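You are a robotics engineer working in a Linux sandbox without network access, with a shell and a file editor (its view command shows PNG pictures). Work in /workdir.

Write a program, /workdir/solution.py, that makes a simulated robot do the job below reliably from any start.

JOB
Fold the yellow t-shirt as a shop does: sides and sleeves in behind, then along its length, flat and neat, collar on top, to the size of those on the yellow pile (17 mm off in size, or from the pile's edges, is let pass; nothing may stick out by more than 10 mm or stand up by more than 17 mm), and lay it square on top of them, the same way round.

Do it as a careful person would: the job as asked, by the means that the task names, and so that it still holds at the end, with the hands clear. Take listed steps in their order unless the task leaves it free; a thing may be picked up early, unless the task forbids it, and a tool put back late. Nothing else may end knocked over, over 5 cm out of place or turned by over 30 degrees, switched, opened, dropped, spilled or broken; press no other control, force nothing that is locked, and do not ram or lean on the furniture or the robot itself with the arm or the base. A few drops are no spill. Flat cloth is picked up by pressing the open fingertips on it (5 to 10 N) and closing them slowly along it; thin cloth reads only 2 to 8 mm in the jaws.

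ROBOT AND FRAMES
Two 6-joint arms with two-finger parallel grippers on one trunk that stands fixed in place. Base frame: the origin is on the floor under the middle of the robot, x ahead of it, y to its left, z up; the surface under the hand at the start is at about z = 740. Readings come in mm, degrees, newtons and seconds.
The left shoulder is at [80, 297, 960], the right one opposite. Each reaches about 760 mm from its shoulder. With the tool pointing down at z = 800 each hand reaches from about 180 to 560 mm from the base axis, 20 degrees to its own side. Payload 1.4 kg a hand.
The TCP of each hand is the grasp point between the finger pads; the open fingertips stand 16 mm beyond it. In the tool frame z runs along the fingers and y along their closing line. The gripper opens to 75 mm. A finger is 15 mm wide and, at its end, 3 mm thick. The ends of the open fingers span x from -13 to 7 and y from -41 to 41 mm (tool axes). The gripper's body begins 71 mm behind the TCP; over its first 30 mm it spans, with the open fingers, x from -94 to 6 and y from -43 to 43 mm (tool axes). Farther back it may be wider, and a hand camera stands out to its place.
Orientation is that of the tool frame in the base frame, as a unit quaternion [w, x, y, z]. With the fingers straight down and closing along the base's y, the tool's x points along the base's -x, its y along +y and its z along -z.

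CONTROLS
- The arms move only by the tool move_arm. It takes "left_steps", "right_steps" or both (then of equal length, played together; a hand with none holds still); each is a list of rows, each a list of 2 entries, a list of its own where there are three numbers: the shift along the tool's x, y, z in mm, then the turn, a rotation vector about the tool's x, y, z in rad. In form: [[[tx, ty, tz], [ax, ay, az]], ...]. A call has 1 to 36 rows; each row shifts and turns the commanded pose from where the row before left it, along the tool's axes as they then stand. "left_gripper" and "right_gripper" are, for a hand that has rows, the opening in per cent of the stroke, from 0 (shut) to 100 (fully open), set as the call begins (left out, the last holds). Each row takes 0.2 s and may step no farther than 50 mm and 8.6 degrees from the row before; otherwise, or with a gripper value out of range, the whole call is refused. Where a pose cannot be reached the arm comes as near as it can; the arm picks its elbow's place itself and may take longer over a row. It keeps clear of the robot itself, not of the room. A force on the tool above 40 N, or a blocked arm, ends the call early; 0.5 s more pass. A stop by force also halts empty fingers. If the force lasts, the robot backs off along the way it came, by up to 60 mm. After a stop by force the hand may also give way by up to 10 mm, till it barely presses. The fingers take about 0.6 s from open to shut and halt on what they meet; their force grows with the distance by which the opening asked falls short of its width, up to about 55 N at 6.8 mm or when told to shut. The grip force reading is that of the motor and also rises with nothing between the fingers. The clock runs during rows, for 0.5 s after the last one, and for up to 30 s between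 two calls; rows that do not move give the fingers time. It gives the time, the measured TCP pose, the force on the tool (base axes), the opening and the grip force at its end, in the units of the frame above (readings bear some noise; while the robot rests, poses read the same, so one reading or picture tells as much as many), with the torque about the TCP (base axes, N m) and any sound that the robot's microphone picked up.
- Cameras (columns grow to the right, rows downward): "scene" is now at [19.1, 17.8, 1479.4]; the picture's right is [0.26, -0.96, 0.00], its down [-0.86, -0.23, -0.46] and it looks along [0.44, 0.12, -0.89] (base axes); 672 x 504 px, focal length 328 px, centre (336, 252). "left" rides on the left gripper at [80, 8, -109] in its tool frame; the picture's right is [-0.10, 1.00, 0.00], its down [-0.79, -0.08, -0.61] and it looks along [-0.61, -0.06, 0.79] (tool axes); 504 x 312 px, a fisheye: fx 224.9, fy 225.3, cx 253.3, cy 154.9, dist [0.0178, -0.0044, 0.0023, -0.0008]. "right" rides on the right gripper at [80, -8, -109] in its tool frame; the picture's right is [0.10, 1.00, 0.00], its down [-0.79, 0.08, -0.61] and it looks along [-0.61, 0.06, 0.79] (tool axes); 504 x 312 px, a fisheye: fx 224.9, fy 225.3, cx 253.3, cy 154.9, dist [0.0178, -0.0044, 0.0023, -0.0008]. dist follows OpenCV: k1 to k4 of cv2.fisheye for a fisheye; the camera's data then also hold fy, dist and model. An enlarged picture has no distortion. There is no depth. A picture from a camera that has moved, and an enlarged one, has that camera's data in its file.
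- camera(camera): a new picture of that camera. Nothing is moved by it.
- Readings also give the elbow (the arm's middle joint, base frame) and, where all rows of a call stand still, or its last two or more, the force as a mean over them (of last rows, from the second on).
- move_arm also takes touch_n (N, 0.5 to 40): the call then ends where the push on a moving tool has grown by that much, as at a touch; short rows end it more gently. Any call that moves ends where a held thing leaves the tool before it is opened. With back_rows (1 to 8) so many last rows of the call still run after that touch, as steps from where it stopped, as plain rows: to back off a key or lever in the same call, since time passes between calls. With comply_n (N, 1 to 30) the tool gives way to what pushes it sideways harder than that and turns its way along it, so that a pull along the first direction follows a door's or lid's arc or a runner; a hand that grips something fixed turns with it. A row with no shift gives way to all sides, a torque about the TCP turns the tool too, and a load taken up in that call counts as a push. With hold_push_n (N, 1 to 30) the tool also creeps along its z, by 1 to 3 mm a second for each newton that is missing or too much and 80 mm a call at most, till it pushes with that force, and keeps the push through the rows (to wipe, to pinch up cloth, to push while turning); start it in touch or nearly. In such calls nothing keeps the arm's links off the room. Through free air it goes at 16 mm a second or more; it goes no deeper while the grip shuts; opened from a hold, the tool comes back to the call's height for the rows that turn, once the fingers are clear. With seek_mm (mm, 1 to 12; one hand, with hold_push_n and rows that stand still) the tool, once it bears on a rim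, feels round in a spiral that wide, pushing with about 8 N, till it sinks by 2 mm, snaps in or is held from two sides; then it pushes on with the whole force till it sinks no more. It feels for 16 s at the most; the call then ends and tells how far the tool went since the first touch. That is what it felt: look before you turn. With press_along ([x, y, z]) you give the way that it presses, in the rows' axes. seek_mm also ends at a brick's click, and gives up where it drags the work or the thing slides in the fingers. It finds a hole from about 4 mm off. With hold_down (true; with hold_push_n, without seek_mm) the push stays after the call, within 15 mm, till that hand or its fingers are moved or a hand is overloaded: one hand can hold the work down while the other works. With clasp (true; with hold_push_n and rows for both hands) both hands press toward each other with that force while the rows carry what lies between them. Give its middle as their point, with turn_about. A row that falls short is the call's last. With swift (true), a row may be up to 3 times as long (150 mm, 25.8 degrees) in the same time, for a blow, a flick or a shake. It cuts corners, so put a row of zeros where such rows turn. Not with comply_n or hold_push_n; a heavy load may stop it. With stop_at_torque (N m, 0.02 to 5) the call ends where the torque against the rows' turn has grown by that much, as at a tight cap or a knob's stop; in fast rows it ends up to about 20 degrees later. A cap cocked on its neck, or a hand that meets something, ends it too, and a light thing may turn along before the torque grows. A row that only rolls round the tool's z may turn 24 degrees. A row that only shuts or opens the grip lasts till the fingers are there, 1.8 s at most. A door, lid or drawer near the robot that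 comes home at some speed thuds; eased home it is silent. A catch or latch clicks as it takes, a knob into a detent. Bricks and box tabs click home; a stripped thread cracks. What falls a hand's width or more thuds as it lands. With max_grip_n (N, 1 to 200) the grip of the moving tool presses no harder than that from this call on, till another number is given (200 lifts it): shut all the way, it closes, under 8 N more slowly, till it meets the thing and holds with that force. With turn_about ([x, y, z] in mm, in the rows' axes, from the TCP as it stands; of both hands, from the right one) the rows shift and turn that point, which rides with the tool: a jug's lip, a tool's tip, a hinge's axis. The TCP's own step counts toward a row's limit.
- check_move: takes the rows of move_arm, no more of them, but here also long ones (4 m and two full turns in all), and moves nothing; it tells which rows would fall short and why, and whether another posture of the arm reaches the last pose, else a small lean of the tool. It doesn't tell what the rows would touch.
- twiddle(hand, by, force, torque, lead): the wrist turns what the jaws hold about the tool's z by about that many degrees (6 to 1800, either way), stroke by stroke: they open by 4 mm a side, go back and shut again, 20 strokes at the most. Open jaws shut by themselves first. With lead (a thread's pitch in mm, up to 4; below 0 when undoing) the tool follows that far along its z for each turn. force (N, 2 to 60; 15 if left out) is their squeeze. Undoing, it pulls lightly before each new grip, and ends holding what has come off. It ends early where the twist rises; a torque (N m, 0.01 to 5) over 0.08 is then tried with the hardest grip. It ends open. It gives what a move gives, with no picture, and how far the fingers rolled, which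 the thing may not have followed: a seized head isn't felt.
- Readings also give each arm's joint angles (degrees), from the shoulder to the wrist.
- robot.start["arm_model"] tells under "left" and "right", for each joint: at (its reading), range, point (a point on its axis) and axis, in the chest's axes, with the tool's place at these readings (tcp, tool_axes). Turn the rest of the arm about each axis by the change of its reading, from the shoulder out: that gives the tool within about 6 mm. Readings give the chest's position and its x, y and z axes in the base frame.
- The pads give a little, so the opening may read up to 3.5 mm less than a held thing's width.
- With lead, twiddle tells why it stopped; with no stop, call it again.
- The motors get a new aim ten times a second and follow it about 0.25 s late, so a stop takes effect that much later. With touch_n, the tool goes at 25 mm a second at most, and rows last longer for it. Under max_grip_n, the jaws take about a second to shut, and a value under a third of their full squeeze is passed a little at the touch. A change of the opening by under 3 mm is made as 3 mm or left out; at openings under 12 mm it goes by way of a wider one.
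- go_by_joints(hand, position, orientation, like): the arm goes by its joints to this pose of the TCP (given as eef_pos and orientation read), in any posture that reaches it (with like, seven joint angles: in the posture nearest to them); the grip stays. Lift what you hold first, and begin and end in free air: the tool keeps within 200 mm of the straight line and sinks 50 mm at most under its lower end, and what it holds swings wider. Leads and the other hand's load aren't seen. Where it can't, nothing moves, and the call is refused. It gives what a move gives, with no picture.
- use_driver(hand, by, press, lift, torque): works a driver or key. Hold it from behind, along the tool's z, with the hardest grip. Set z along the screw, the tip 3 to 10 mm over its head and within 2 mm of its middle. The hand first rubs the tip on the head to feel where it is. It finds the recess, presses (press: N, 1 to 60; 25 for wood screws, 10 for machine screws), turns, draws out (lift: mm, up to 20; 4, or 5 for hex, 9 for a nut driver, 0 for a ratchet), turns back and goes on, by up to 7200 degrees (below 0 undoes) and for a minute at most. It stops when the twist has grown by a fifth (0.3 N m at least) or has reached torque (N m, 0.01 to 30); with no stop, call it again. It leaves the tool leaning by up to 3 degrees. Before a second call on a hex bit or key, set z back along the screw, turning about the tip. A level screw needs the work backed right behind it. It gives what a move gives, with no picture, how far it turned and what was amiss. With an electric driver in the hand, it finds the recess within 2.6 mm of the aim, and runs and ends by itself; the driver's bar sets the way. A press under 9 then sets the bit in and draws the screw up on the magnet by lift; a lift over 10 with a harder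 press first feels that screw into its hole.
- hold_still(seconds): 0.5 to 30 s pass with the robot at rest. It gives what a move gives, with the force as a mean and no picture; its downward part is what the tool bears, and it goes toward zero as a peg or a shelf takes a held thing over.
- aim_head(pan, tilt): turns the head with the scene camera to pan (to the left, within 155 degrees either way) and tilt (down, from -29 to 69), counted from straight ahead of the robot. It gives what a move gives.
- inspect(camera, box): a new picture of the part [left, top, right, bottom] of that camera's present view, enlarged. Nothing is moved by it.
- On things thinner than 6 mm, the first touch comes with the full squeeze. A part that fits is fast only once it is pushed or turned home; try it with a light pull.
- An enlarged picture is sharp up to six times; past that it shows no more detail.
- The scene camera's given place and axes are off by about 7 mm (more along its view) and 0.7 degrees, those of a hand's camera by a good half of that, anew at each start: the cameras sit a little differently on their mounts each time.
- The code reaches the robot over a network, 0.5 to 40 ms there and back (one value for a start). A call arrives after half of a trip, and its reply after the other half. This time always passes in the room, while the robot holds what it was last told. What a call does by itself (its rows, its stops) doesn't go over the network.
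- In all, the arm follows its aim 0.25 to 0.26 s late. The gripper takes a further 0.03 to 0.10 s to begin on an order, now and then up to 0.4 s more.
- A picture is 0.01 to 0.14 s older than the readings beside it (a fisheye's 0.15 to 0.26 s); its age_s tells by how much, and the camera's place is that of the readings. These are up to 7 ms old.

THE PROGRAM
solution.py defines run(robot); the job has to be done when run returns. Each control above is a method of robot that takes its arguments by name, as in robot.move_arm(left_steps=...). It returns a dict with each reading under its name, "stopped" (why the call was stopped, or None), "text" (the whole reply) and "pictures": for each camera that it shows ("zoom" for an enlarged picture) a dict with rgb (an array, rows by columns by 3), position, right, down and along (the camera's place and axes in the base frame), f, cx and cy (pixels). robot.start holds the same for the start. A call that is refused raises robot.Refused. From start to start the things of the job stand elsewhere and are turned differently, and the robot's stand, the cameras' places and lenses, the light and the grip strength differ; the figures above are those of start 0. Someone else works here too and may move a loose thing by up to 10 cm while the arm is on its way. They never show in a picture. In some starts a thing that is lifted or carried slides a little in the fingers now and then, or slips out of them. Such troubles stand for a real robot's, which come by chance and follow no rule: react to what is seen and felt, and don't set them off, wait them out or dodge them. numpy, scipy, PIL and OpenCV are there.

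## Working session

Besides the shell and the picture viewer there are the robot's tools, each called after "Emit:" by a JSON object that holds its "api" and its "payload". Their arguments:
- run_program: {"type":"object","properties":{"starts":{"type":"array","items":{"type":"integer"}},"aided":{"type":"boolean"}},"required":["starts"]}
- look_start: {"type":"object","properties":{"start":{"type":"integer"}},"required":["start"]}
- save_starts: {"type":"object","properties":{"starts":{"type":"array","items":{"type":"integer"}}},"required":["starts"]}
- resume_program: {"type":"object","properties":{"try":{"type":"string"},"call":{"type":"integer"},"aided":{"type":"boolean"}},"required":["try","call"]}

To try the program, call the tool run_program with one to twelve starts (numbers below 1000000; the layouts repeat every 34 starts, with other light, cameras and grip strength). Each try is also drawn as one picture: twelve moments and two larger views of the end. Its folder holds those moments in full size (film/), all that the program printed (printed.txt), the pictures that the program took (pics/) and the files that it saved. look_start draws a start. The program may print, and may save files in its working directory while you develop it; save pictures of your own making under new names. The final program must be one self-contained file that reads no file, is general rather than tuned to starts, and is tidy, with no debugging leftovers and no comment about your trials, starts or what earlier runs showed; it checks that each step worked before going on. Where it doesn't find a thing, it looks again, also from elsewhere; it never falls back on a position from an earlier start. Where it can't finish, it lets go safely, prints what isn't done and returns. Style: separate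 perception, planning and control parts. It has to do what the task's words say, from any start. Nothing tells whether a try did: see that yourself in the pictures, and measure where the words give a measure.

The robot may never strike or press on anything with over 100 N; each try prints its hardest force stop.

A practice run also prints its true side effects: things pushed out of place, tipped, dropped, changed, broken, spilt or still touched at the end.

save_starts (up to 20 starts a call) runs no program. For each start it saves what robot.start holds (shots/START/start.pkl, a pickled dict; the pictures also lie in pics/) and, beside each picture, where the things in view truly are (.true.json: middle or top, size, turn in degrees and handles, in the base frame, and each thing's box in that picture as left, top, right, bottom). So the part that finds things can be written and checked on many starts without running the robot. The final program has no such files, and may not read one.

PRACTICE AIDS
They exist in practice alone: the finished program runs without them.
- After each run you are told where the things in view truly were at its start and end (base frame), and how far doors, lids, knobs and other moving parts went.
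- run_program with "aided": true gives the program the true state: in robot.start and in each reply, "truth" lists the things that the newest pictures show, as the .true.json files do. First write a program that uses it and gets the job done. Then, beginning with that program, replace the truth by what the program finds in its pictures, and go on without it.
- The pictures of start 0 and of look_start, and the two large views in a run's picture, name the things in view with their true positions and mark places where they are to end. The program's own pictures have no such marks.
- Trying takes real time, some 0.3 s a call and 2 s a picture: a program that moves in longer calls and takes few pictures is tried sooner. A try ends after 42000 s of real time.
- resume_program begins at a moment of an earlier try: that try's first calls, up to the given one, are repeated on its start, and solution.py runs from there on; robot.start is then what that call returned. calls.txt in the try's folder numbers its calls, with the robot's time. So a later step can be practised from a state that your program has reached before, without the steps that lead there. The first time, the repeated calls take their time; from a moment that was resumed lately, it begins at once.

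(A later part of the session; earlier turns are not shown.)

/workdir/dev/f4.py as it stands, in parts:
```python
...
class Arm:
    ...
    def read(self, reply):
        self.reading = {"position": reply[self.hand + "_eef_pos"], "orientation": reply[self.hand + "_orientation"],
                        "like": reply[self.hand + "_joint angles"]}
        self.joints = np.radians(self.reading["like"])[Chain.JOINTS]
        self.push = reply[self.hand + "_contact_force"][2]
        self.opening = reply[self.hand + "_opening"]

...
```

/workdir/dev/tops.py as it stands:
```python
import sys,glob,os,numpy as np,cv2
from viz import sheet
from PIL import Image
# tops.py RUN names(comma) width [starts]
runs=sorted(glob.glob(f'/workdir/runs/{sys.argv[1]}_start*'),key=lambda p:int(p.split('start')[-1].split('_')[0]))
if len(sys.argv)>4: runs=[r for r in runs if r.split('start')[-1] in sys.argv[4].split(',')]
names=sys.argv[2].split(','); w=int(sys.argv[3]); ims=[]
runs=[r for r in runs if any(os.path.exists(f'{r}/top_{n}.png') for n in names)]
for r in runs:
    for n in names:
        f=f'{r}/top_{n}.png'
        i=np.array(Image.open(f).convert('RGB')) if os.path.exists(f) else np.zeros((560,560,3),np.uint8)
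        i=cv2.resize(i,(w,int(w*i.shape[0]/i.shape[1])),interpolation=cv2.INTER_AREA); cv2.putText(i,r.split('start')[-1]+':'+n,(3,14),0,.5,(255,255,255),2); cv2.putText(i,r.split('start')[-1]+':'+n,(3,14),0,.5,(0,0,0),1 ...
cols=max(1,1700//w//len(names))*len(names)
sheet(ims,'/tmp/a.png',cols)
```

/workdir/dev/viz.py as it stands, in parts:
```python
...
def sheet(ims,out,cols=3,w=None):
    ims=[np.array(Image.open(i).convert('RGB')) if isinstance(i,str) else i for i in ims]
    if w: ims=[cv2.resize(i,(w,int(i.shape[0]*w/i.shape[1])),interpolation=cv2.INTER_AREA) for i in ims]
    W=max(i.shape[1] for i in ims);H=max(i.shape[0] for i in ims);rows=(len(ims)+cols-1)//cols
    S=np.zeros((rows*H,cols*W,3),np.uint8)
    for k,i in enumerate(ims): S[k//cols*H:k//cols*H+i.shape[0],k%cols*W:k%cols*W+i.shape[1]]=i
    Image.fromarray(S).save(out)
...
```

Emit:
{"api": "run_program", "payload": {"starts": [1837,1873,1908,1944,1980,2017,2053,2089,2126,2163,2198,2233], "aided": true}}

```text
start 1837: the program ran to its end; ended at 232 s after 170 calls; force stops 0; side effects: none; picture: runs/032_start1837/film.png
truly, at the start (base frame, mm): yellow t-shirt middle [441.0, 38.0, 742.0], its own corners (two of the hem, then the upper outer ends) [[182.0, 157.0, 742.0], [246.0, -170.0, 742.0], [602.0, -187.0, 743.0], [505.0, 308.0, 743.0]], the middle of its top edge [640.0, 77.0, 742.0], 100% lying open; folded yellow t-shirt middle [373.0, -417.0, 771.0], turned -89.0 degrees; folded yellow t-shirt middle [383.0, -413.0, 750.0], turned -91.0 degrees
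truly, at the end (base frame, mm): yellow t-shirt middle [370.0, -409.0, 794.0], its own corners (two of the hem, then the upper outer ends) [[447.0, -368.0, 790.0], [441.0, -438.0, 790.0], [423.0, -359.0, 798.0], [403.0, -440.0, 794.0]], the middle of its top edge [486.0, -410.0, 783.0], 28% lying open; folded yellow t-shirt middle [373.0, -417.0, 771.0], turned -89.0 degrees; folded yellow t-shirt middle [383.0, -413.0, 750.0], turned -91.0 degrees

start 1873: the program ran to its end; ended at 231 s after 179 calls; force stops 0; side effects: none; picture: runs/032_start1873/film.png
truly, at the start (base frame, mm): yellow t-shirt middle [474.0, -21.0, 742.0], its own corners (two of the hem, then the upper outer ends) [[215.0, 98.0, 742.0], [279.0, -229.0, 742.0], [635.0, -246.0, 743.0], [538.0, 249.0, 743.0]], the middle of its top edge [673.0, 18.0, 742.0], 100% lying open; folded yellow t-shirt middle [370.0, -378.0, 771.0], turned -84.0 degrees; folded yellow t-shirt middle [382.0, -369.0, 750.0], turned -86.0 degrees
truly, at the end (base frame, mm): yellow t-shirt middle [357.0, -371.0, 792.0], its own corners (two of the hem, then the upper outer ends) [[415.0, -294.0, 791.0], [436.0, -392.0, 788.0], [386.0, -306.0, 796.0], [410.0, -377.0, 788.0]], the middle of its top edge [484.0, -391.0, 783.0], 31% lying open; folded yellow t-shirt middle [370.0, -378.0, 771.0], turned -84.0 degrees; folded yellow t-shirt middle [382.0, -369.0, 750.0], turned -86.0 degrees

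start 1908: the program ran to its end; ended at 236 s after 175 calls; force stops 0; side effects: none; picture: runs/032_start1908/film.png
truly, at the start (base frame, mm): yellow t-shirt middle [451.0, 66.0, 742.0], its own corners (two of the hem, then the upper outer ends) [[201.0, 204.0, 742.0], [241.0, -127.0, 742.0], [595.0, -171.0, 743.0], [535.0, 330.0, 743.0]], the middle of its top edge [652.0, 90.0, 742.0], 100% lying open; folded yellow t-shirt middle [422.0, -376.0, 771.0], turned -74.0 degrees; folded yellow t-shirt middle [432.0, -364.0, 750.0], turned -77.0 degrees
truly, at the end (base frame, mm): yellow t-shirt middle [418.0, -375.0, 793.0], its own corners (two of the hem, then the upper outer ends) [[468.0, -290.0, 791.0], [479.0, -359.0, 790.0], [470.0, -322.0, 793.0], [452.0, -356.0, 785.0]], the middle of its top edge [538.0, -357.0, 782.0], 31% lying open; folded yellow t-shirt middle [422.0, -376.0, 771.0], turned -74.0 degrees

start 1944: the program ran to its end; ended at 226 s after 164 calls; force stops 0; side effects: none; picture: runs/032_start1944/film.png
truly, at the start (base frame, mm): yellow t-shirt middle [464.0, 15.0, 742.0], its own corners (two of the hem, then the upper outer ends) [[212.0, 148.0, 742.0], [258.0, -182.0, 742.0], [613.0, -219.0, 743.0], [542.0, 281.0, 743.0]], the middle of its top edge [665.0, 43.0, 742.0], 100% lying open; folded yellow t-shirt middle [324.0, -461.0, 771.0], turned -62.0 degrees; folded yellow t-shirt middle [330.0, -457.0, 750.0], turned -65.0 degrees
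truly, at the end (base frame, mm): yellow t-shirt middle [316.0, -463.0, 794.0], its own corners (two of the hem, then the upper outer ends) [[361.0, -400.0, 791.0], [393.0, -458.0, 788.0], [341.0, -395.0, 803.0], [306.0, -435.0, 789.0]], the middle of its top edge [432.0, -414.0, 780.0], 30% lying open; folded yellow t-shirt middle [324.0, -461.0, 771.0], turned -62.0 degrees; folded yellow t-shirt middle [330.0, -457.0, 750.0], turned -65.0 degrees

start 1980: the program ran to its end; ended at 235 s after 175 calls; force stops 0; side effects: none; picture: runs/032_start1980/film.png
truly, at the start (base frame, mm): yellow t-shirt middle [516.0, 96.0, 742.0], its own corners (two of the hem, then the upper outer ends) [[279.0, 254.0, 742.0], [291.0, -79.0, 742.0], [640.0, -152.0, 743.0], [621.0, 353.0, 743.0]], the middle of its top edge [719.0, 104.0, 742.0], 100% lying open; folded yellow t-shirt middle [395.0, -349.0, 771.0], turned -90.0 degrees; folded yellow t-shirt middle [405.0, -346.0, 750.0], turned -92.0 degrees
truly, at the end (base frame, mm): yellow t-shirt middle [380.0, -336.0, 792.0], its own corners (two of the hem, then the upper outer ends) [[453.0, -279.0, 792.0], [457.0, -363.0, 791.0], [429.0, -300.0, 795.0], [437.0, -346.0, 786.0]], the middle of its top edge [499.0, -351.0, 783.0], 30% lying open; folded yellow t-shirt middle [395.0, -349.0, 771.0], turned -90.0 degrees; folded yellow t-shirt middle [405.0, -346.0, 750.0], turned -92.0 degrees

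start 2017: the program ran to its end; ended at 276 s after 202 calls; force stops 0; side effects: none; picture: runs/032_start2017/film.png
truly, at the start (base frame, mm): yellow t-shirt middle [481.0, 33.0, 742.0], its own corners (two of the hem, then the upper outer ends) [[203.0, 99.0, 742.0], [330.0, -209.0, 742.0], [683.0, -156.0, 743.0], [490.0, 310.0, 743.0]], the middle of its top edge [668.0, 111.0, 742.0], 100% lying open; folded yellow t-shirt middle [409.0, -442.0, 771.0], turned -107.0 degrees; folded yellow t-shirt middle [418.0, -441.0, 750.0], turned -109.0 degrees
truly, at the end (base frame, mm): yellow t-shirt middle [403.0, -424.0, 794.0], its own corners (two of the hem, then the upper outer ends) [[498.0, -353.0, 796.0], [463.0, -464.0, 791.0], [472.0, -413.0, 799.0], [433.0, -344.0, 799.0]], the middle of its top edge [516.0, -465.0, 783.0], 30% lying open; folded yellow t-shirt middle [408.0, -442.0, 771.0], turned -107.0 degrees; folded yellow t-shirt middle [418.0, -441.0, 750.0], turned -109.0 degrees
Looking again: the cloth can't be taken up.

start 2053: the program ran to its end; ended at 253 s after 178 calls; force stops 0; side effects: none; picture: runs/032_start2053/film.png
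truly, at the start (base frame, mm): yellow t-shirt middle [472.0, 158.0, 742.0], its own corners (two of the hem, then the upper outer ends) [[190.0, 202.0, 742.0], [340.0, -95.0, 742.0], [688.0, -15.0, 743.0], [460.0, 435.0, 743.0]], the middle of its top edge [652.0, 250.0, 742.0], 100% lying open; folded yellow t-shirt middle [319.0, -362.0, 771.0], turned -92.0 degrees; folded yellow t-shirt middle [329.0, -361.0, 750.0], turned -95.0 degrees
truly, at the end (base frame, mm): yellow t-shirt middle [303.0, -352.0, 793.0], its own corners (two of the hem, then the upper outer ends) [[384.0, -312.0, 791.0], [360.0, -385.0, 788.0], [379.0, -332.0, 798.0], [302.0, -383.0, 788.0]], the middle of its top edge [425.0, -335.0, 783.0], 30% lying open; folded yellow t-shirt middle [319.0, -362.0, 771.0], turned -92.0 degrees; folded yellow t-shirt middle [329.0, -361.0, 750.0], turned -95.0 degrees
The folded shirt measures 249 by 179 mm, which isn't the pile's size.

start 2089: the program ran to its end; ended at 273 s after 207 calls; force stops 0; side effects: none; picture: runs/032_start2089/film.png
truly, at the start (base frame, mm): yellow t-shirt middle [451.0, 64.0, 742.0], its own corners (two of the hem, then the upper outer ends) [[234.0, 249.0, 742.0], [207.0, -83.0, 742.0], [545.0, -196.0, 742.0], [586.0, 307.0, 743.0]], the middle of its top edge [653.0, 48.0, 742.0], 100% lying open; folded yellow t-shirt middle [363.0, -464.0, 771.0], turned -72.0 degrees; folded yellow t-shirt middle [372.0, -454.0, 750.0], turned -74.0 degrees
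truly, at the end (base frame, mm): yellow t-shirt middle [335.0, -459.0, 792.0], its own corners (two of the hem, then the upper outer ends) [[378.0, -361.0, 792.0], [400.0, -454.0, 790.0], [379.0, -418.0, 787.0], [294.0, -380.0, 787.0]], the middle of its top edge [455.0, -444.0, 783.0], 31% lying open; folded yellow t-shirt middle [363.0, -464.0, 771.0], turned -72.0 degrees; folded yellow t-shirt middle [372.0, -454.0, 750.0], turned -74.0 degrees
Not done: the shirt is folded and on the pile, but not square on it (an edge lies 17 mm off).

start 2126: the program ran to its end; ended at 241 s after 178 calls; force stops 0; side effects: none; picture: runs/032_start2126/film.png
truly, at the start (base frame, mm): yellow t-shirt middle [503.0, 82.0, 742.0], its own corners (two of the hem, then the upper outer ends) [[324.0, 305.0, 742.0], [235.0, -16.0, 742.0], [546.0, -191.0, 743.0], [681.0, 295.0, 743.0]], the middle of its top edge [698.0, 28.0, 742.0], 100% lying open; folded yellow t-shirt middle [396.0, -285.0, 771.0], turned -86.0 degrees; folded yellow t-shirt middle [408.0, -278.0, 750.0], turned -88.0 degrees
truly, at the end (base frame, mm): yellow t-shirt middle [396.0, -281.0, 794.0], its own corners (two of the hem, then the upper outer ends) [[461.0, -240.0, 791.0], [460.0, -313.0, 788.0], [444.0, -246.0, 807.0], [400.0, -238.0, 791.0]], the middle of its top edge [515.0, -272.0, 772.0], 29% lying open
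The folded shirt measures 209 by 186 mm, which isn't the pile's size.

start 2163: the program ran to its end; ended at 225 s after 166 calls; force stops 0; side effects: none; picture: runs/032_start2163/film.png
truly, at the start (base frame, mm): yellow t-shirt middle [478.0, -16.0, 742.0], its own corners (two of the hem, then the upper outer ends) [[252.0, 158.0, 742.0], [241.0, -175.0, 742.0], [584.0, -272.0, 743.0], [601.0, 232.0, 743.0]], the middle of its top edge [681.0, -23.0, 742.0], 100% lying open; folded yellow t-shirt middle [310.0, -425.0, 771.0], turned -110.0 degrees; folded yellow t-shirt middle [319.0, -422.0, 750.0], turned -113.0 degrees
truly, at the end (base frame, mm): yellow t-shirt middle [306.0, -413.0, 794.0], its own corners (two of the hem, then the upper outer ends) [[392.0, -414.0, 791.0], [368.0, -457.0, 789.0], [364.0, -382.0, 810.0], [322.0, -381.0, 790.0]], the middle of its top edge [415.0, -455.0, 782.0], 29% lying open; folded yellow t-shirt middle [301.0, -432.0, 771.0], turned -113.0 degrees; folded yellow t-shirt middle [318.0, -423.0, 750.0], turned -113.0 degrees

start 2198: the program ran to its end; ended at 242 s after 180 calls; force stops 0; side effects: none; picture: runs/032_start2198/film.png
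truly, at the start (base frame, mm): yellow t-shirt middle [527.0, 98.0, 742.0], its own corners (two of the hem, then the upper outer ends) [[245.0, 144.0, 742.0], [393.0, -154.0, 742.0], [741.0, -77.0, 743.0], [517.0, 375.0, 743.0]], the middle of its top edge [708.0, 188.0, 742.0], 100% lying open; folded yellow t-shirt middle [328.0, -383.0, 771.0], turned -87.0 degrees; folded yellow t-shirt middle [339.0, -378.0, 750.0], turned -90.0 degrees
truly, at the end (base frame, mm): yellow t-shirt middle [314.0, -382.0, 794.0], its own corners (two of the hem, then the upper outer ends) [[385.0, -330.0, 791.0], [374.0, -420.0, 795.0], [366.0, -341.0, 805.0], [337.0, -329.0, 791.0]], the middle of its top edge [435.0, -406.0, 783.0], 30% lying open; folded yellow t-shirt middle [328.0, -383.0, 771.0], turned -87.0 degrees; folded yellow t-shirt middle [339.0, -378.0, 750.0], turned -90.0 degrees

start 2233: the program ran to its end; ended at 216 s after 157 calls; force stops 0; side effects: none; picture: runs/032_start2233/film.png
truly, at the start (base frame, mm): yellow t-shirt middle [449.0, 26.0, 742.0], its own corners (two of the hem, then the upper outer ends) [[205.0, 174.0, 742.0], [231.0, -158.0, 742.0], [583.0, -216.0, 743.0], [543.0, 287.0, 743.0]], the middle of its top edge [651.0, 42.0, 742.0], 100% lying open; folded yellow t-shirt middle [363.0, -329.0, 771.0], turned -88.0 degrees; folded yellow t-shirt middle [373.0, -324.0, 750.0], turned -91.0 degrees
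truly, at the end (base frame, mm): yellow t-shirt middle [356.0, -324.0, 793.0], its own corners (two of the hem, then the upper outer ends) [[424.0, -258.0, 790.0], [420.0, -338.0, 793.0], [423.0, -292.0, 793.0], [414.0, -335.0, 791.0]], the middle of its top edge [477.0, -332.0, 783.0], 31% lying open; folded yellow t-shirt middle [363.0, -329.0, 771.0], turned -88.0 degrees; folded yellow t-shirt middle [373.0, -324.0, 750.0], turned -91.0 degrees
```

```bash
cd /workdir/dev; python3 t52.py 032; python3 ends.py 032 | cut -c1-200; python3 tops.py 032 strip1,packet1,end1 280
```

```text
1837 S ( 353, -63, 8) ( 338,  46,20) top 28 F ( -28, -62, -35) ( -50,  27, -38) [-3.4 -7.4  0.3]     P ( 152,  50,22) ( 131, -37,12) top 39 hem ( 180,  30,10) ( 174, -30,14)
1873 S ( 318, -68,10) ( 301,  20,21) top 34 F ( -18,-100, -53) ( -36, -25, -56) [ -5.2 -11.7   0.6]  P ( 148,  56,19) ( 159, -21,10) top 40 hem ( 178,  57,12) ( 189, -35, 5)
1908 S ( 348, -73, 6) ( 307,  39,27) top 27 F ( -15, -53, -39) ( -64,  36, -63) [-1.7 -1.  -1.8]     P ( 165,  50,22) ( 144,   7, 4) top 43 hem ( 180,  67,14) ( 169,   6,10)
1944 S ( 352, -62, 5) ( 336,  44,24) top 24 F ( -27, -66, -16) ( -65,  23, -22) [  0.7 -11.2   3.3]  P ( 155,  49,22) ( 107,  27, 8) top 71 hem ( 173,  32, 9) ( 179, -30, 8)
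1980 S ( 352, -57, 6) ( 345,  42,24) top 28 F ( -25, -47, -39) ( -65,  16, -34) [ 8.4 -9.9  0.2]     P ( 151,  41,15) ( 164,  -9, 5) top 60 hem ( 179,  48,11) ( 183, -25, 8)
2017 S ( 346, -49, 5) ( 328,  34,29) top 43 F ( -23, -39, -38) ( -69,  57, -69) [  2.  -11.2   0.7]  P ( 172,  38,27) ( 119,  71,22) top 42 hem ( 183,  67,22) ( 187, -10,13)
2053 S ( 342, -63,13) ( 323,  18,31) top 39 F ( -20,  -5, -28) ( -68,  81, -74) [  9.2 -20.6   1.4]  P ( 171,  54,21) (  98,  -8, 5) top 51 hem ( 176,  59,12) ( 156,  -4,10)
2089 S ( 362, -63, 5) ( 379, -30,20) top 31 F ( -15, -56, -41) ( -60, -60, -51) [  5.6 -11.5   0.7]  P ( 136,  36,34) (  93,  63, 9) top 60 hem ( 177,  51, 8) ( 166, -25,15)
2126 S ( 328, -55, 6) ( 311,  42,19) top 30 F ( -19, -44, -54) ( -81, -39,-120) [ 11.4 -24.8   8.7]  P ( 165,  40,29) ( 125,  44,11) top 65 hem ( 185,  42,10) ( 183, -26, 8)
2163 S ( 353, -66, 5) ( 347,  33,18) top 28 F ( -22, -73, -34) ( -58,  10, -43) [  4.6 -19.6   0.7]  P ( 143,  48,29) ( 107,  30, 8) top 40 hem ( 185,  21,11) ( 176, -20, 6)
2198 S ( 321, -50,10) ( 305,  47,20) top 28 F ( -17, -63, -58) ( -53,  15, -54) [ -8.  -11.9   2.7]  P ( 162,  39,26) ( 136,  39,14) top 40 hem ( 185,  40, 9) ( 179, -44,12)
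2233 S ( 375, -62, 5) ( 345,  32,29) top 33 F ( -26, -48, -38) ( -61,  18, -57) [ 3.8 -5.6  0.7]     P ( 157,  26,20) ( 158, -20,10) top 43 hem ( 167,  44, 9) ( 163, -21, 9)
== 032_start1837
   table top 39 mid 14 end 233 width 181
   table top 39 mid 13 end 229 width 195
   top 35 mid 12 c [-3.  8.] corners (-97,-87,10) (103,-92,5) (89,97,21) (-100,94,9) neck [113.   5.] 1 | survey [6, 1, -1] slab [0. 0.] 0
== 032_start1873
   table top 40 mid 13 end 226 width 189
   table top 44 mid 13 end 222 width 201
   top 33 mid 10 c [-12.   8.] corners (-109,-90,8) (101,-100,-2) (95,96,18) (-110,106,10) neck [112. -25.] 1 | survey [0, 9, 1] slab [0. 0.] 0
== 032_start1908
   table top 43 mid 14 end 228 width 190
   table top 48 mid 14 end 227 width 206
   top 34 mid 11 c [-3.  6.] corners (-102,-86,16) (110,-97,-2) (107,83,10) (-106,98,10) neck [119.   0.] -1 | survey [8, 2, 5] slab [0. 0.] 0
   top 31 mid 11 c [-4.  2.] corners (-104,-87,14) (100,-110,-5) (110,72,8) (-106,97,12) neck [117. -14.] 0 | survey [5, 7, 1] slab [0. 0.] 0
== 032_start1944
   table top 71 mid 16 end 225 width 183
   top 36 mid 12 c [-8.  2.] corners (-113,-83,7) (103,-99,-7) (102,86,17) (-105,97,9) neck [117.  -9.] -2 | survey [4, -3, -2] slab [0. 0.] 0
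== 032_start1980
   table top 60 mid 15 end 232 width 192
   table top 59 mid 14 end 236 width 201
   top 37 mid 11 c [-13.   6.] corners (-110,-84,22) (92,-94,3) (94,101,23) (-114,96,8) neck [106.  -5.] 1 | survey [-5, 0, 5] slab [0. 0.] 0
   top 36 mid 10 c [-15.  13.] corners (-115,-72,24) (85,-95,-2) (93,107,16) (-113,102,10) neck [104.  -2.] 1 | survey [-9, 10, -1] slab [0. 0.] 0
== 032_start2017
   table top 42 mid 14 end 234 width 190
   table top 42 mid 14 end 230 width 200
   table top 42 mid 13 end 231 width 196
   top 41 mid 12 c [-10.  16.] corners (-103,-78,16) (98,-96,1) (107,82,22) (-107,103,5) neck [110.  10.] 1 | survey [0, 10, -1] slab [-1. -0.] 0
== 032_start2053
   table top 51 mid 14 end 249 width 179
   table top 41 mid 13 end 248 width 192
   top 32 mid 11 c [-16.   9.] corners (-122,-79,11) (94,-92,-2) (108,90,19) (-115,100,14) neck [105.  31.] 1 | survey [-1, 10, -1] slab [0. 0.] 0
== 032_start2089
   table top 60 mid 16 end 232 width 196
   table top 46 mid 14 end 230 width 204
   top 40 mid 12 c [-5. -2.] corners (-107,-89,23) (83,-109,-13) (76,106,-3) (-92,88,17) neck [110. -23.] 1 | survey [0, 5, 7] slab [-0. -1.] 0
   top 38 mid 10 c [ -1. -11.] corners (-107,-93,18) (95,-113,-21) (76,105,-2) (-87,87,12) neck [113. -53.] 1 | survey [39, -35, 5] slab [0. 0.] 0
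   top 42 mid 11 c [-34.  25.] corners (-126,-73,21) (68,-83,7) (69,106,26) (-125,109,2) neck [81. 13.] 1 | survey [-27, 21, -5] slab [-0. -1.] 0
   top 39 mid 10 c [-25.  13.] corners (-120,-79,18) (85,-108,1) (81,87,24) (-122,105,0) neck [94. -9.] 1 | survey [2, -7, -5] slab [0. 0.] 0
== 032_start2126
   table top 65 mid 15 end 209 width 186
   table top 64 mid 15 end 212 width 187
   top 35 mid 11 c [-3. 17.] corners (-105,-78,10) (112,-80,6) (113,101,8) (-97,110,2) neck [120.  23.] -7 | survey [-5, 19, 2] slab [0. 0.] 0
   top 38 mid 12 c [0. 3.] corners (-100,-91,9) (103,-101,-2) (119,84,10) (-93,100,13) neck [120.   2.] -10 | survey [0, 2, 1] slab [0. 1.] 1
== 032_start2163
   table top 40 mid 14 end 230 width 188
   table top 42 mid 14 end 223 width 191
   top 37 mid 12 c [-3. 19.] corners (-97,-77,1) (120,-64,4) (84,128,10) (-98,105,14) neck [114.  23.] 0 | survey [4, 6, 2] slab [ -6. -10.] -3
== 032_start2198
   table top 40 mid 14 end 226 width 189
   table top 39 mid 14 end 226 width 201
   top 36 mid 12 c [-5. 12.] corners (-114,-69,5) (98,-96,-2) (118,85,19) (-91,111,10) neck [116. -14.] 1 | survey [8, 14, -1] slab [0. 0.] 0
   top 41 mid 12 c [-14.   2.] corners (-118,-84,6) (81,-108,-10) (109,73,14) (-97,102,14) neck [106. -29.] 1 | survey [-6, 3, -4] slab [0. 0.] 0
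== 032_start2233
   table top 43 mid 13 end 234 width 194
   table top 41 mid 13 end 233 width 204
   top 36 mid 11 c [-7.  5.] corners (-108,-85,18) (99,-105,0) (98,92,18) (-112,95,12) neck [114.  -7.] 1 | survey [2, 4, 3] slab [0. 0.] 0
```

View /tmp/a.png

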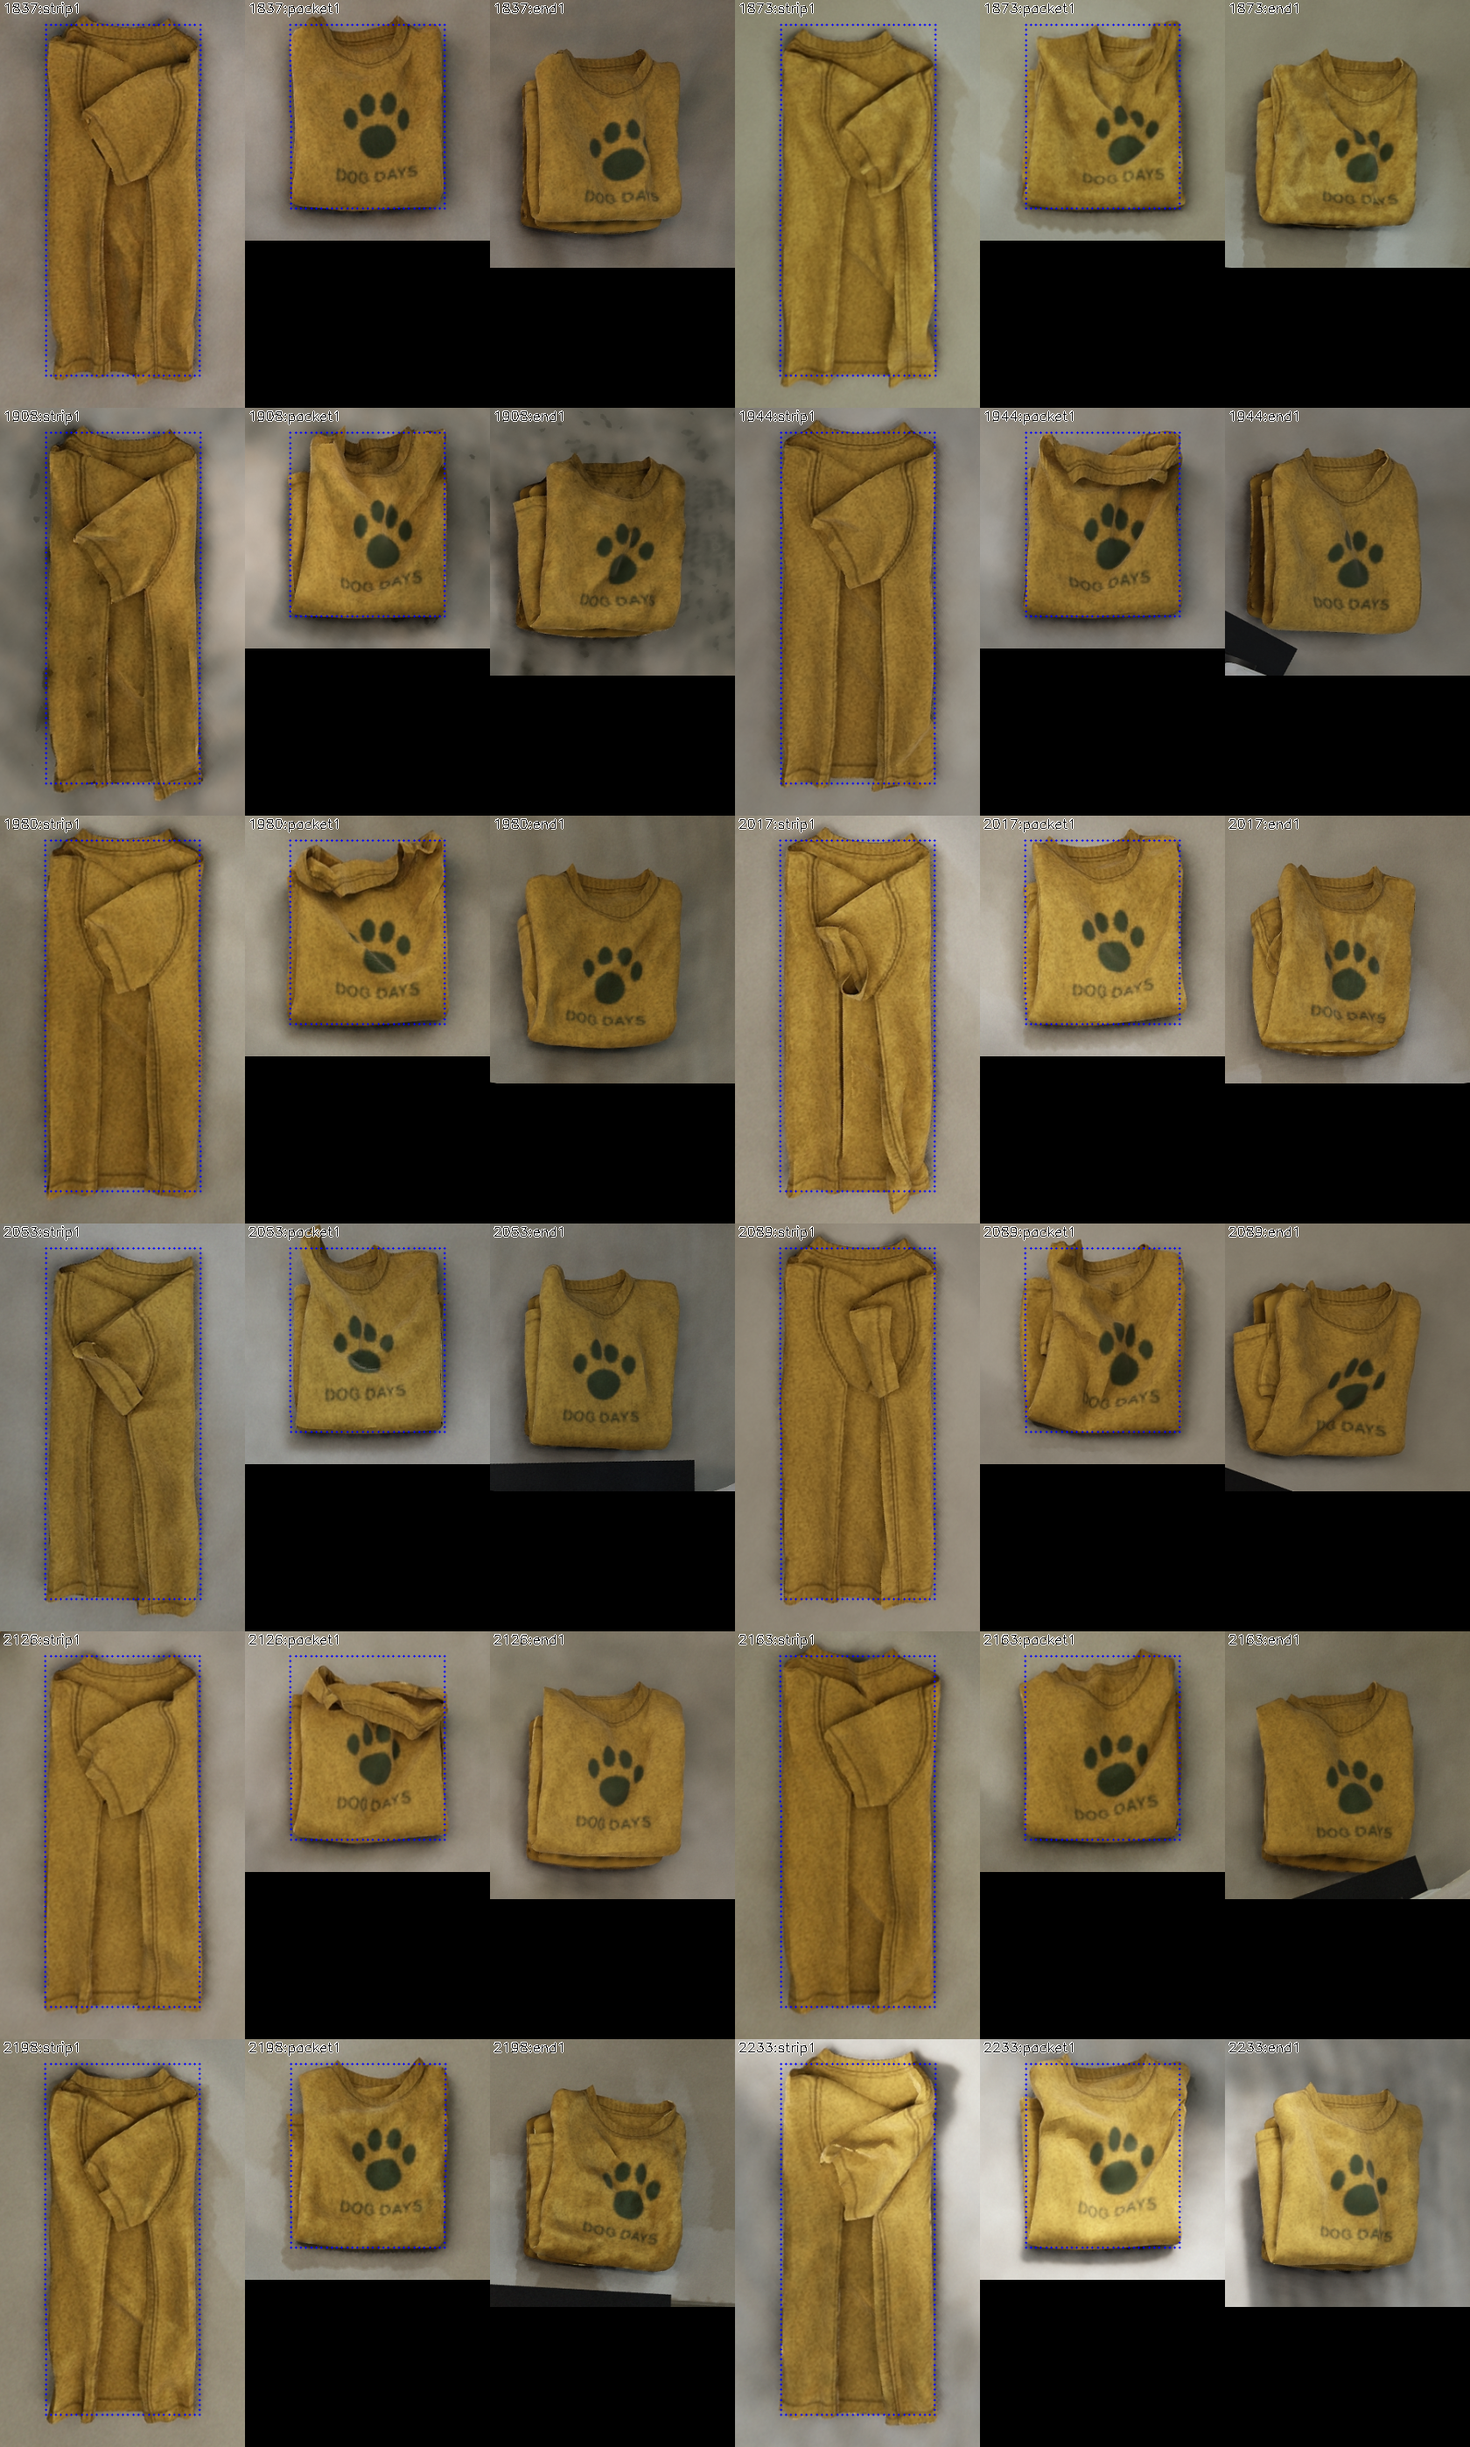

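```bash
cd /workdir/dev; cat > t54.py <<'EOF'
import sys,glob,re,numpy as np,cv2
from viz import sheet
from PIL import Image
ims=[]
for s in sys.argv[2].split(','):
    d=glob.glob(f'/workdir/runs/{sys.argv[1]}_start{s}')[0]
    L=open(d+'/log.txt').read(); ts=[float(x) for x in re.findall(r'\[lay\] t=([\d.]+)',L)]
    calls=[l.split() for l in open(d+'/calls.txt')]
    ins=[(int(c[0]),float(c[1])) for c in calls if c[3]=='inspect']
    ks=[min(ins,key=lambda x:abs(x[1]-t))[0] for t in ts]
    first=[k for k,_ in ins if k<ks[0]][-1]
    for k in [first]+ks:
        im=np.array(Image.open(f'{d}/pics/{k:03d}_zoom.png').convert('RGB')); im=cv2.resize(im,(400,300),interpolation=cv2.INTER_AREA); cv2.putText(im,f'{s} {k}',(5,20),0,.6,(255,0,0),2); ims.append(im)
sheet(ims,'/tmp/a.png',5)
EOF
python3 t54.py 032 1837,1944,1980,2126,2053,2163; cd ../runs; for d in 032_start*; do echo "== $d"; awk '/^folded on both sides/{f=1} /^folded:/{f=0} f&&/landed|MISSED|^folded on both/{print}' $d/log.txt | sed 's/array//g; s/.*left \[.*right \[[^]]*\]//' | head -5; done
```

```text
== 032_start1837
 end 437 width 178 [413. 423. 432. 427. 426. 426. 428. 433. 438. 426.]
  landed {'left': (([12.6, 11.1, -4.7]), 2.6, 11.8), 'right': (([ 4.2,  2.9, -2.7]), 3.9, 8.9)}
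== 032_start1873
 end 422 width 182 [389. 397. 406. 420. 412. 409. 408. 410. 415. 422.]
  landed {'left': (([10.6,  8.9, -4.6]), 3.3, 11.7), 'right': (([13.9,  5.2, -3.3]), 4.2, 6.0)}
== 032_start1908
 end 434 width 178 [411. 422. 428. 422. 420. 419. 422. 427. 436. 422.]
  landed {'left': (([ 9.5,  7.2, -3.5]), 2.9, 13.3), 'right': (([ 9.7,  2.6, -3.3]), 4.1, 11.9)}
== 032_start1944
 end 441 width 182 [421. 430. 438. 430. 428. 429. 430. 435. 443. 430.]
  landed {'left': (([-10.6,   1.2,  -8. ]), 0.0, 14.7), 'right': (([10.8,  4.7, -2.7]), 4.5, 10.3)}
  MISSED ['left']
  landed {'left': (([-13.2,   2.6,  -7.2]), 2.3, 13.7)}
== 032_start1980
 end 442 width 184 [419. 429. 440. 434. 432. 431. 432. 436. 442. 430.]
  landed {'left': (([13.4,  4.8, -4.8]), 3.3, 11.5), 'right': (([10.7,  4.2, -2.8]), 4.2, 10.0)}
== 032_start2017
 end 443 width 176 [420. 436. 429. 426. 426. 428. 432. 441. 436. 429.]
  landed {'left': (([11. ,  2.3, -2.2]), 3.0, 9.5), 'right': (([ 4.3, -2.6, -5.6]), 3.8, 10.1)}
== 032_start2053
 end 427 width 175 [415. 413. 410. 410. 413. 418. 428. 418. 411. 407.]
  landed {'left': (([19.4,  1.6, -5.5]), 4.7, 10.2), 'right': (([ 7.9,  5. , -3.7]), 4.3, 9.8)}
== 032_start2089
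 end 442 width 182 [416. 429. 437. 431. 429. 430. 432. 435. 442. 428.]
  landed {'left': (([17.8, 12.7, -1.6]), 3.7, 11.5), 'right': (([ 7.8,  4.5, -2.7]), 4.1, 11.7)}
== 032_start2126
 end 429 width 185 [412. 425. 424. 420. 419. 419. 421. 427. 422. 414.]
  landed {'left': (([12.4,  7.4, -6.4]), 2.6, 12.6), 'right': (([10.2,  6.9, -2.9]), 4.4, 6.7)}
== 032_start2163
 end 440 width 181 [412. 420. 430. 431. 424. 423. 428. 433. 442. 432.]
  landed {'left': (([13.8,  4.8, -4.9]), 4.8, 10.9), 'right': (([11.1,  3.3, -4.5]), 3.7, 9.0)}
== 032_start2198
 end 421 width 176 [401. 411. 422. 414. 411. 411. 412. 413. 421. 410.]
  landed {'left': (([11.4,  5.6, -3.7]), 2.5, 12.0), 'right': (([10. ,  3.8, -3.4]), 4.7, 11.7)}
== 032_start2233
 end 446 width 182 [414. 439. 438. 435. 434. 434. 438. 446. 438. 424.]
  landed {'left': (([14.4, 13.1, -3. ]), 3.2, 11.4), 'right': (([ 8.6,  6.3, -2.1]), 5.2, 11.6)}Traceback (most recent call last):
  File "/workdir/dev/t54.py", line 13, in <module>
    im=np.array(Image.open(f'{d}/pics/{k:03d}_zoom.png').convert('RGB')); im=cv2.resize(im,(400,300),interpolation=cv2.INTER_AREA); cv2.putText(im,f'{s} {k}',(5,20),0,.6,(255,0,0),2); ims.append(im)
                ~~~~~~~~~~^^^^^^^^^^^^^^^^^^^^^^^^^^^^^^
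    fp = builtins.open(filename, "rb")
FileNotFoundError: [Errno 2] No such file or directory: '/workdir/runs/032_start1837/pics/094_zoom.png'
```

View /tmp/a.png

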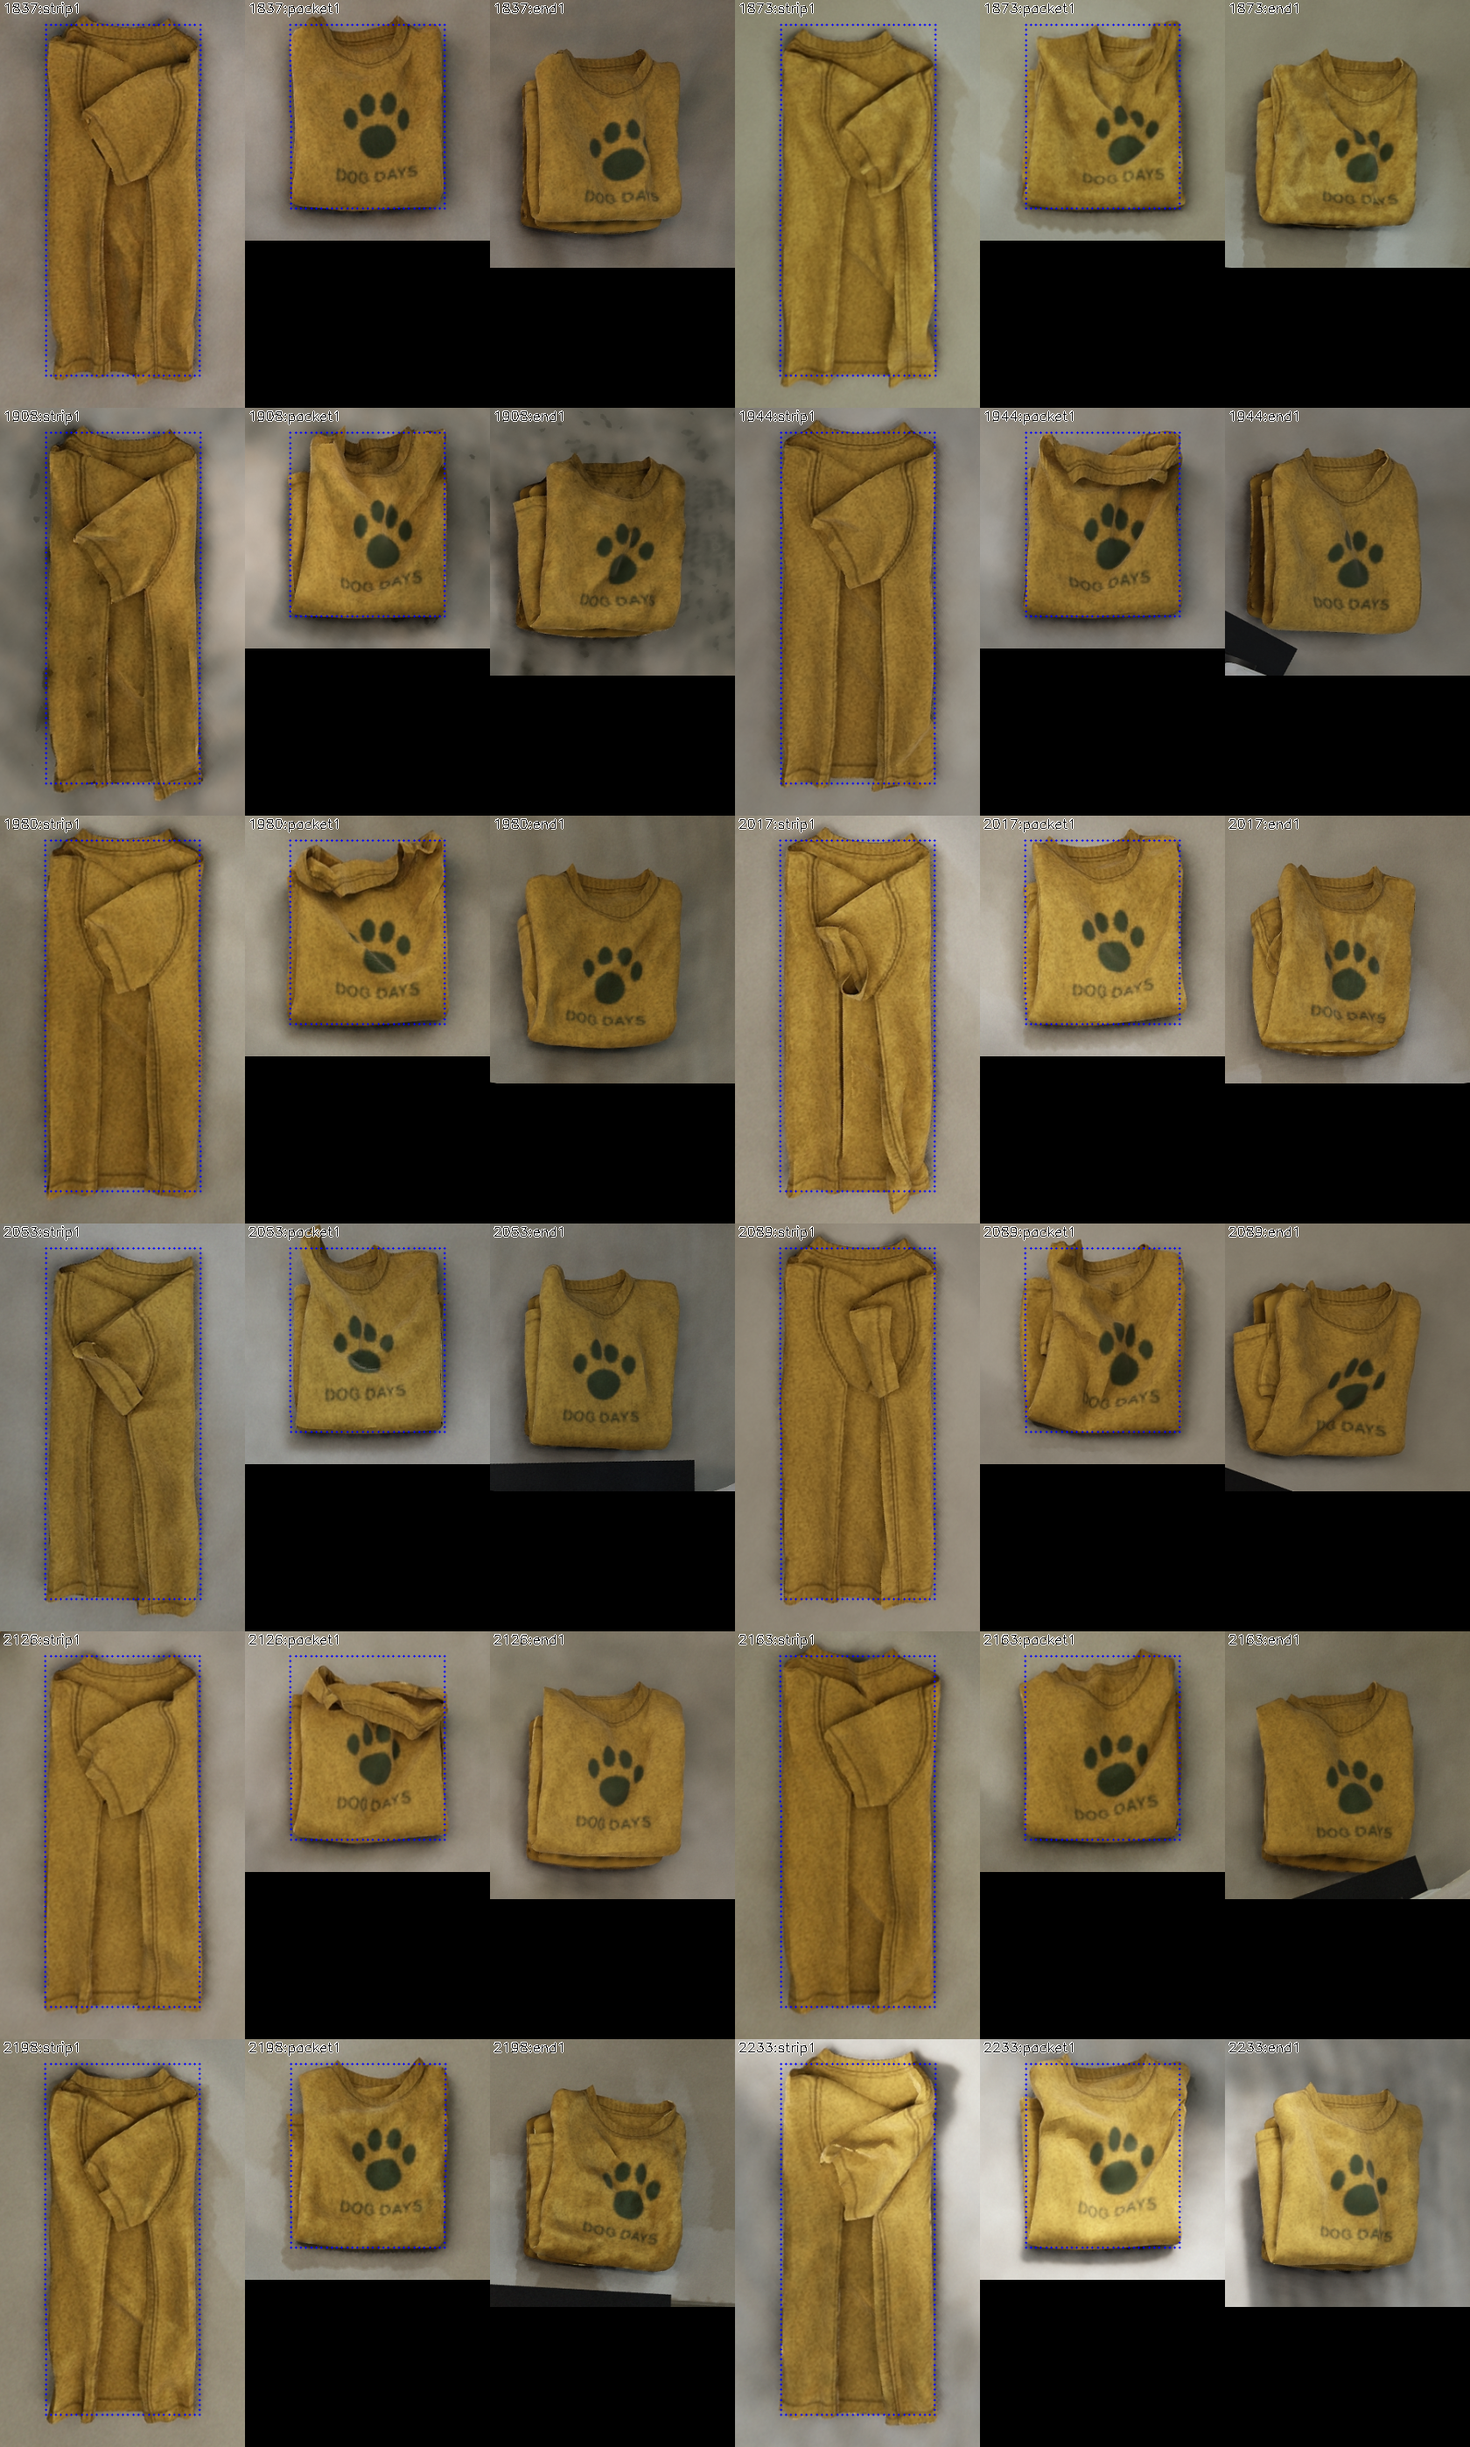

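```bash
cd /workdir/dev; cat > t54.py <<'EOF'
import sys,glob,re,numpy as np,cv2
from viz import sheet
from PIL import Image
ims=[]
for s in sys.argv[2].split(','):
    d=glob.glob(f'/workdir/runs/{sys.argv[1]}_start{s}')[0]
    L=open(d+'/log.txt').read(); ts=[float(x) for x in re.findall(r'\[lay\] t=([\d.]+)',L)]
    calls=[l.split() for l in open(d+'/calls.txt')]
    ins=[float(c[1]) for c in calls if c[3]=='inspect']; fs=sorted(glob.glob(d+'/pics/*_zoom.png'))
    ks=[int(np.argmin(np.abs(np.array(ins)-t))) for t in ts]
    for k in [ks[0]-1]+ks:
        im=np.array(Image.open(fs[k]).convert('RGB')); im=cv2.resize(im,(360,270),interpolation=cv2.INTER_AREA); cv2.putText(im,f'{s} {k}',(5,20),0,.6,(255,0,0),2); ims.append(im)
sheet(ims,'/tmp/b.png',5)
EOF
rm -f /tmp/b.png; python3 t54.py 032 1837,1944,1980,2126,2053
```

```text
(no output)
```

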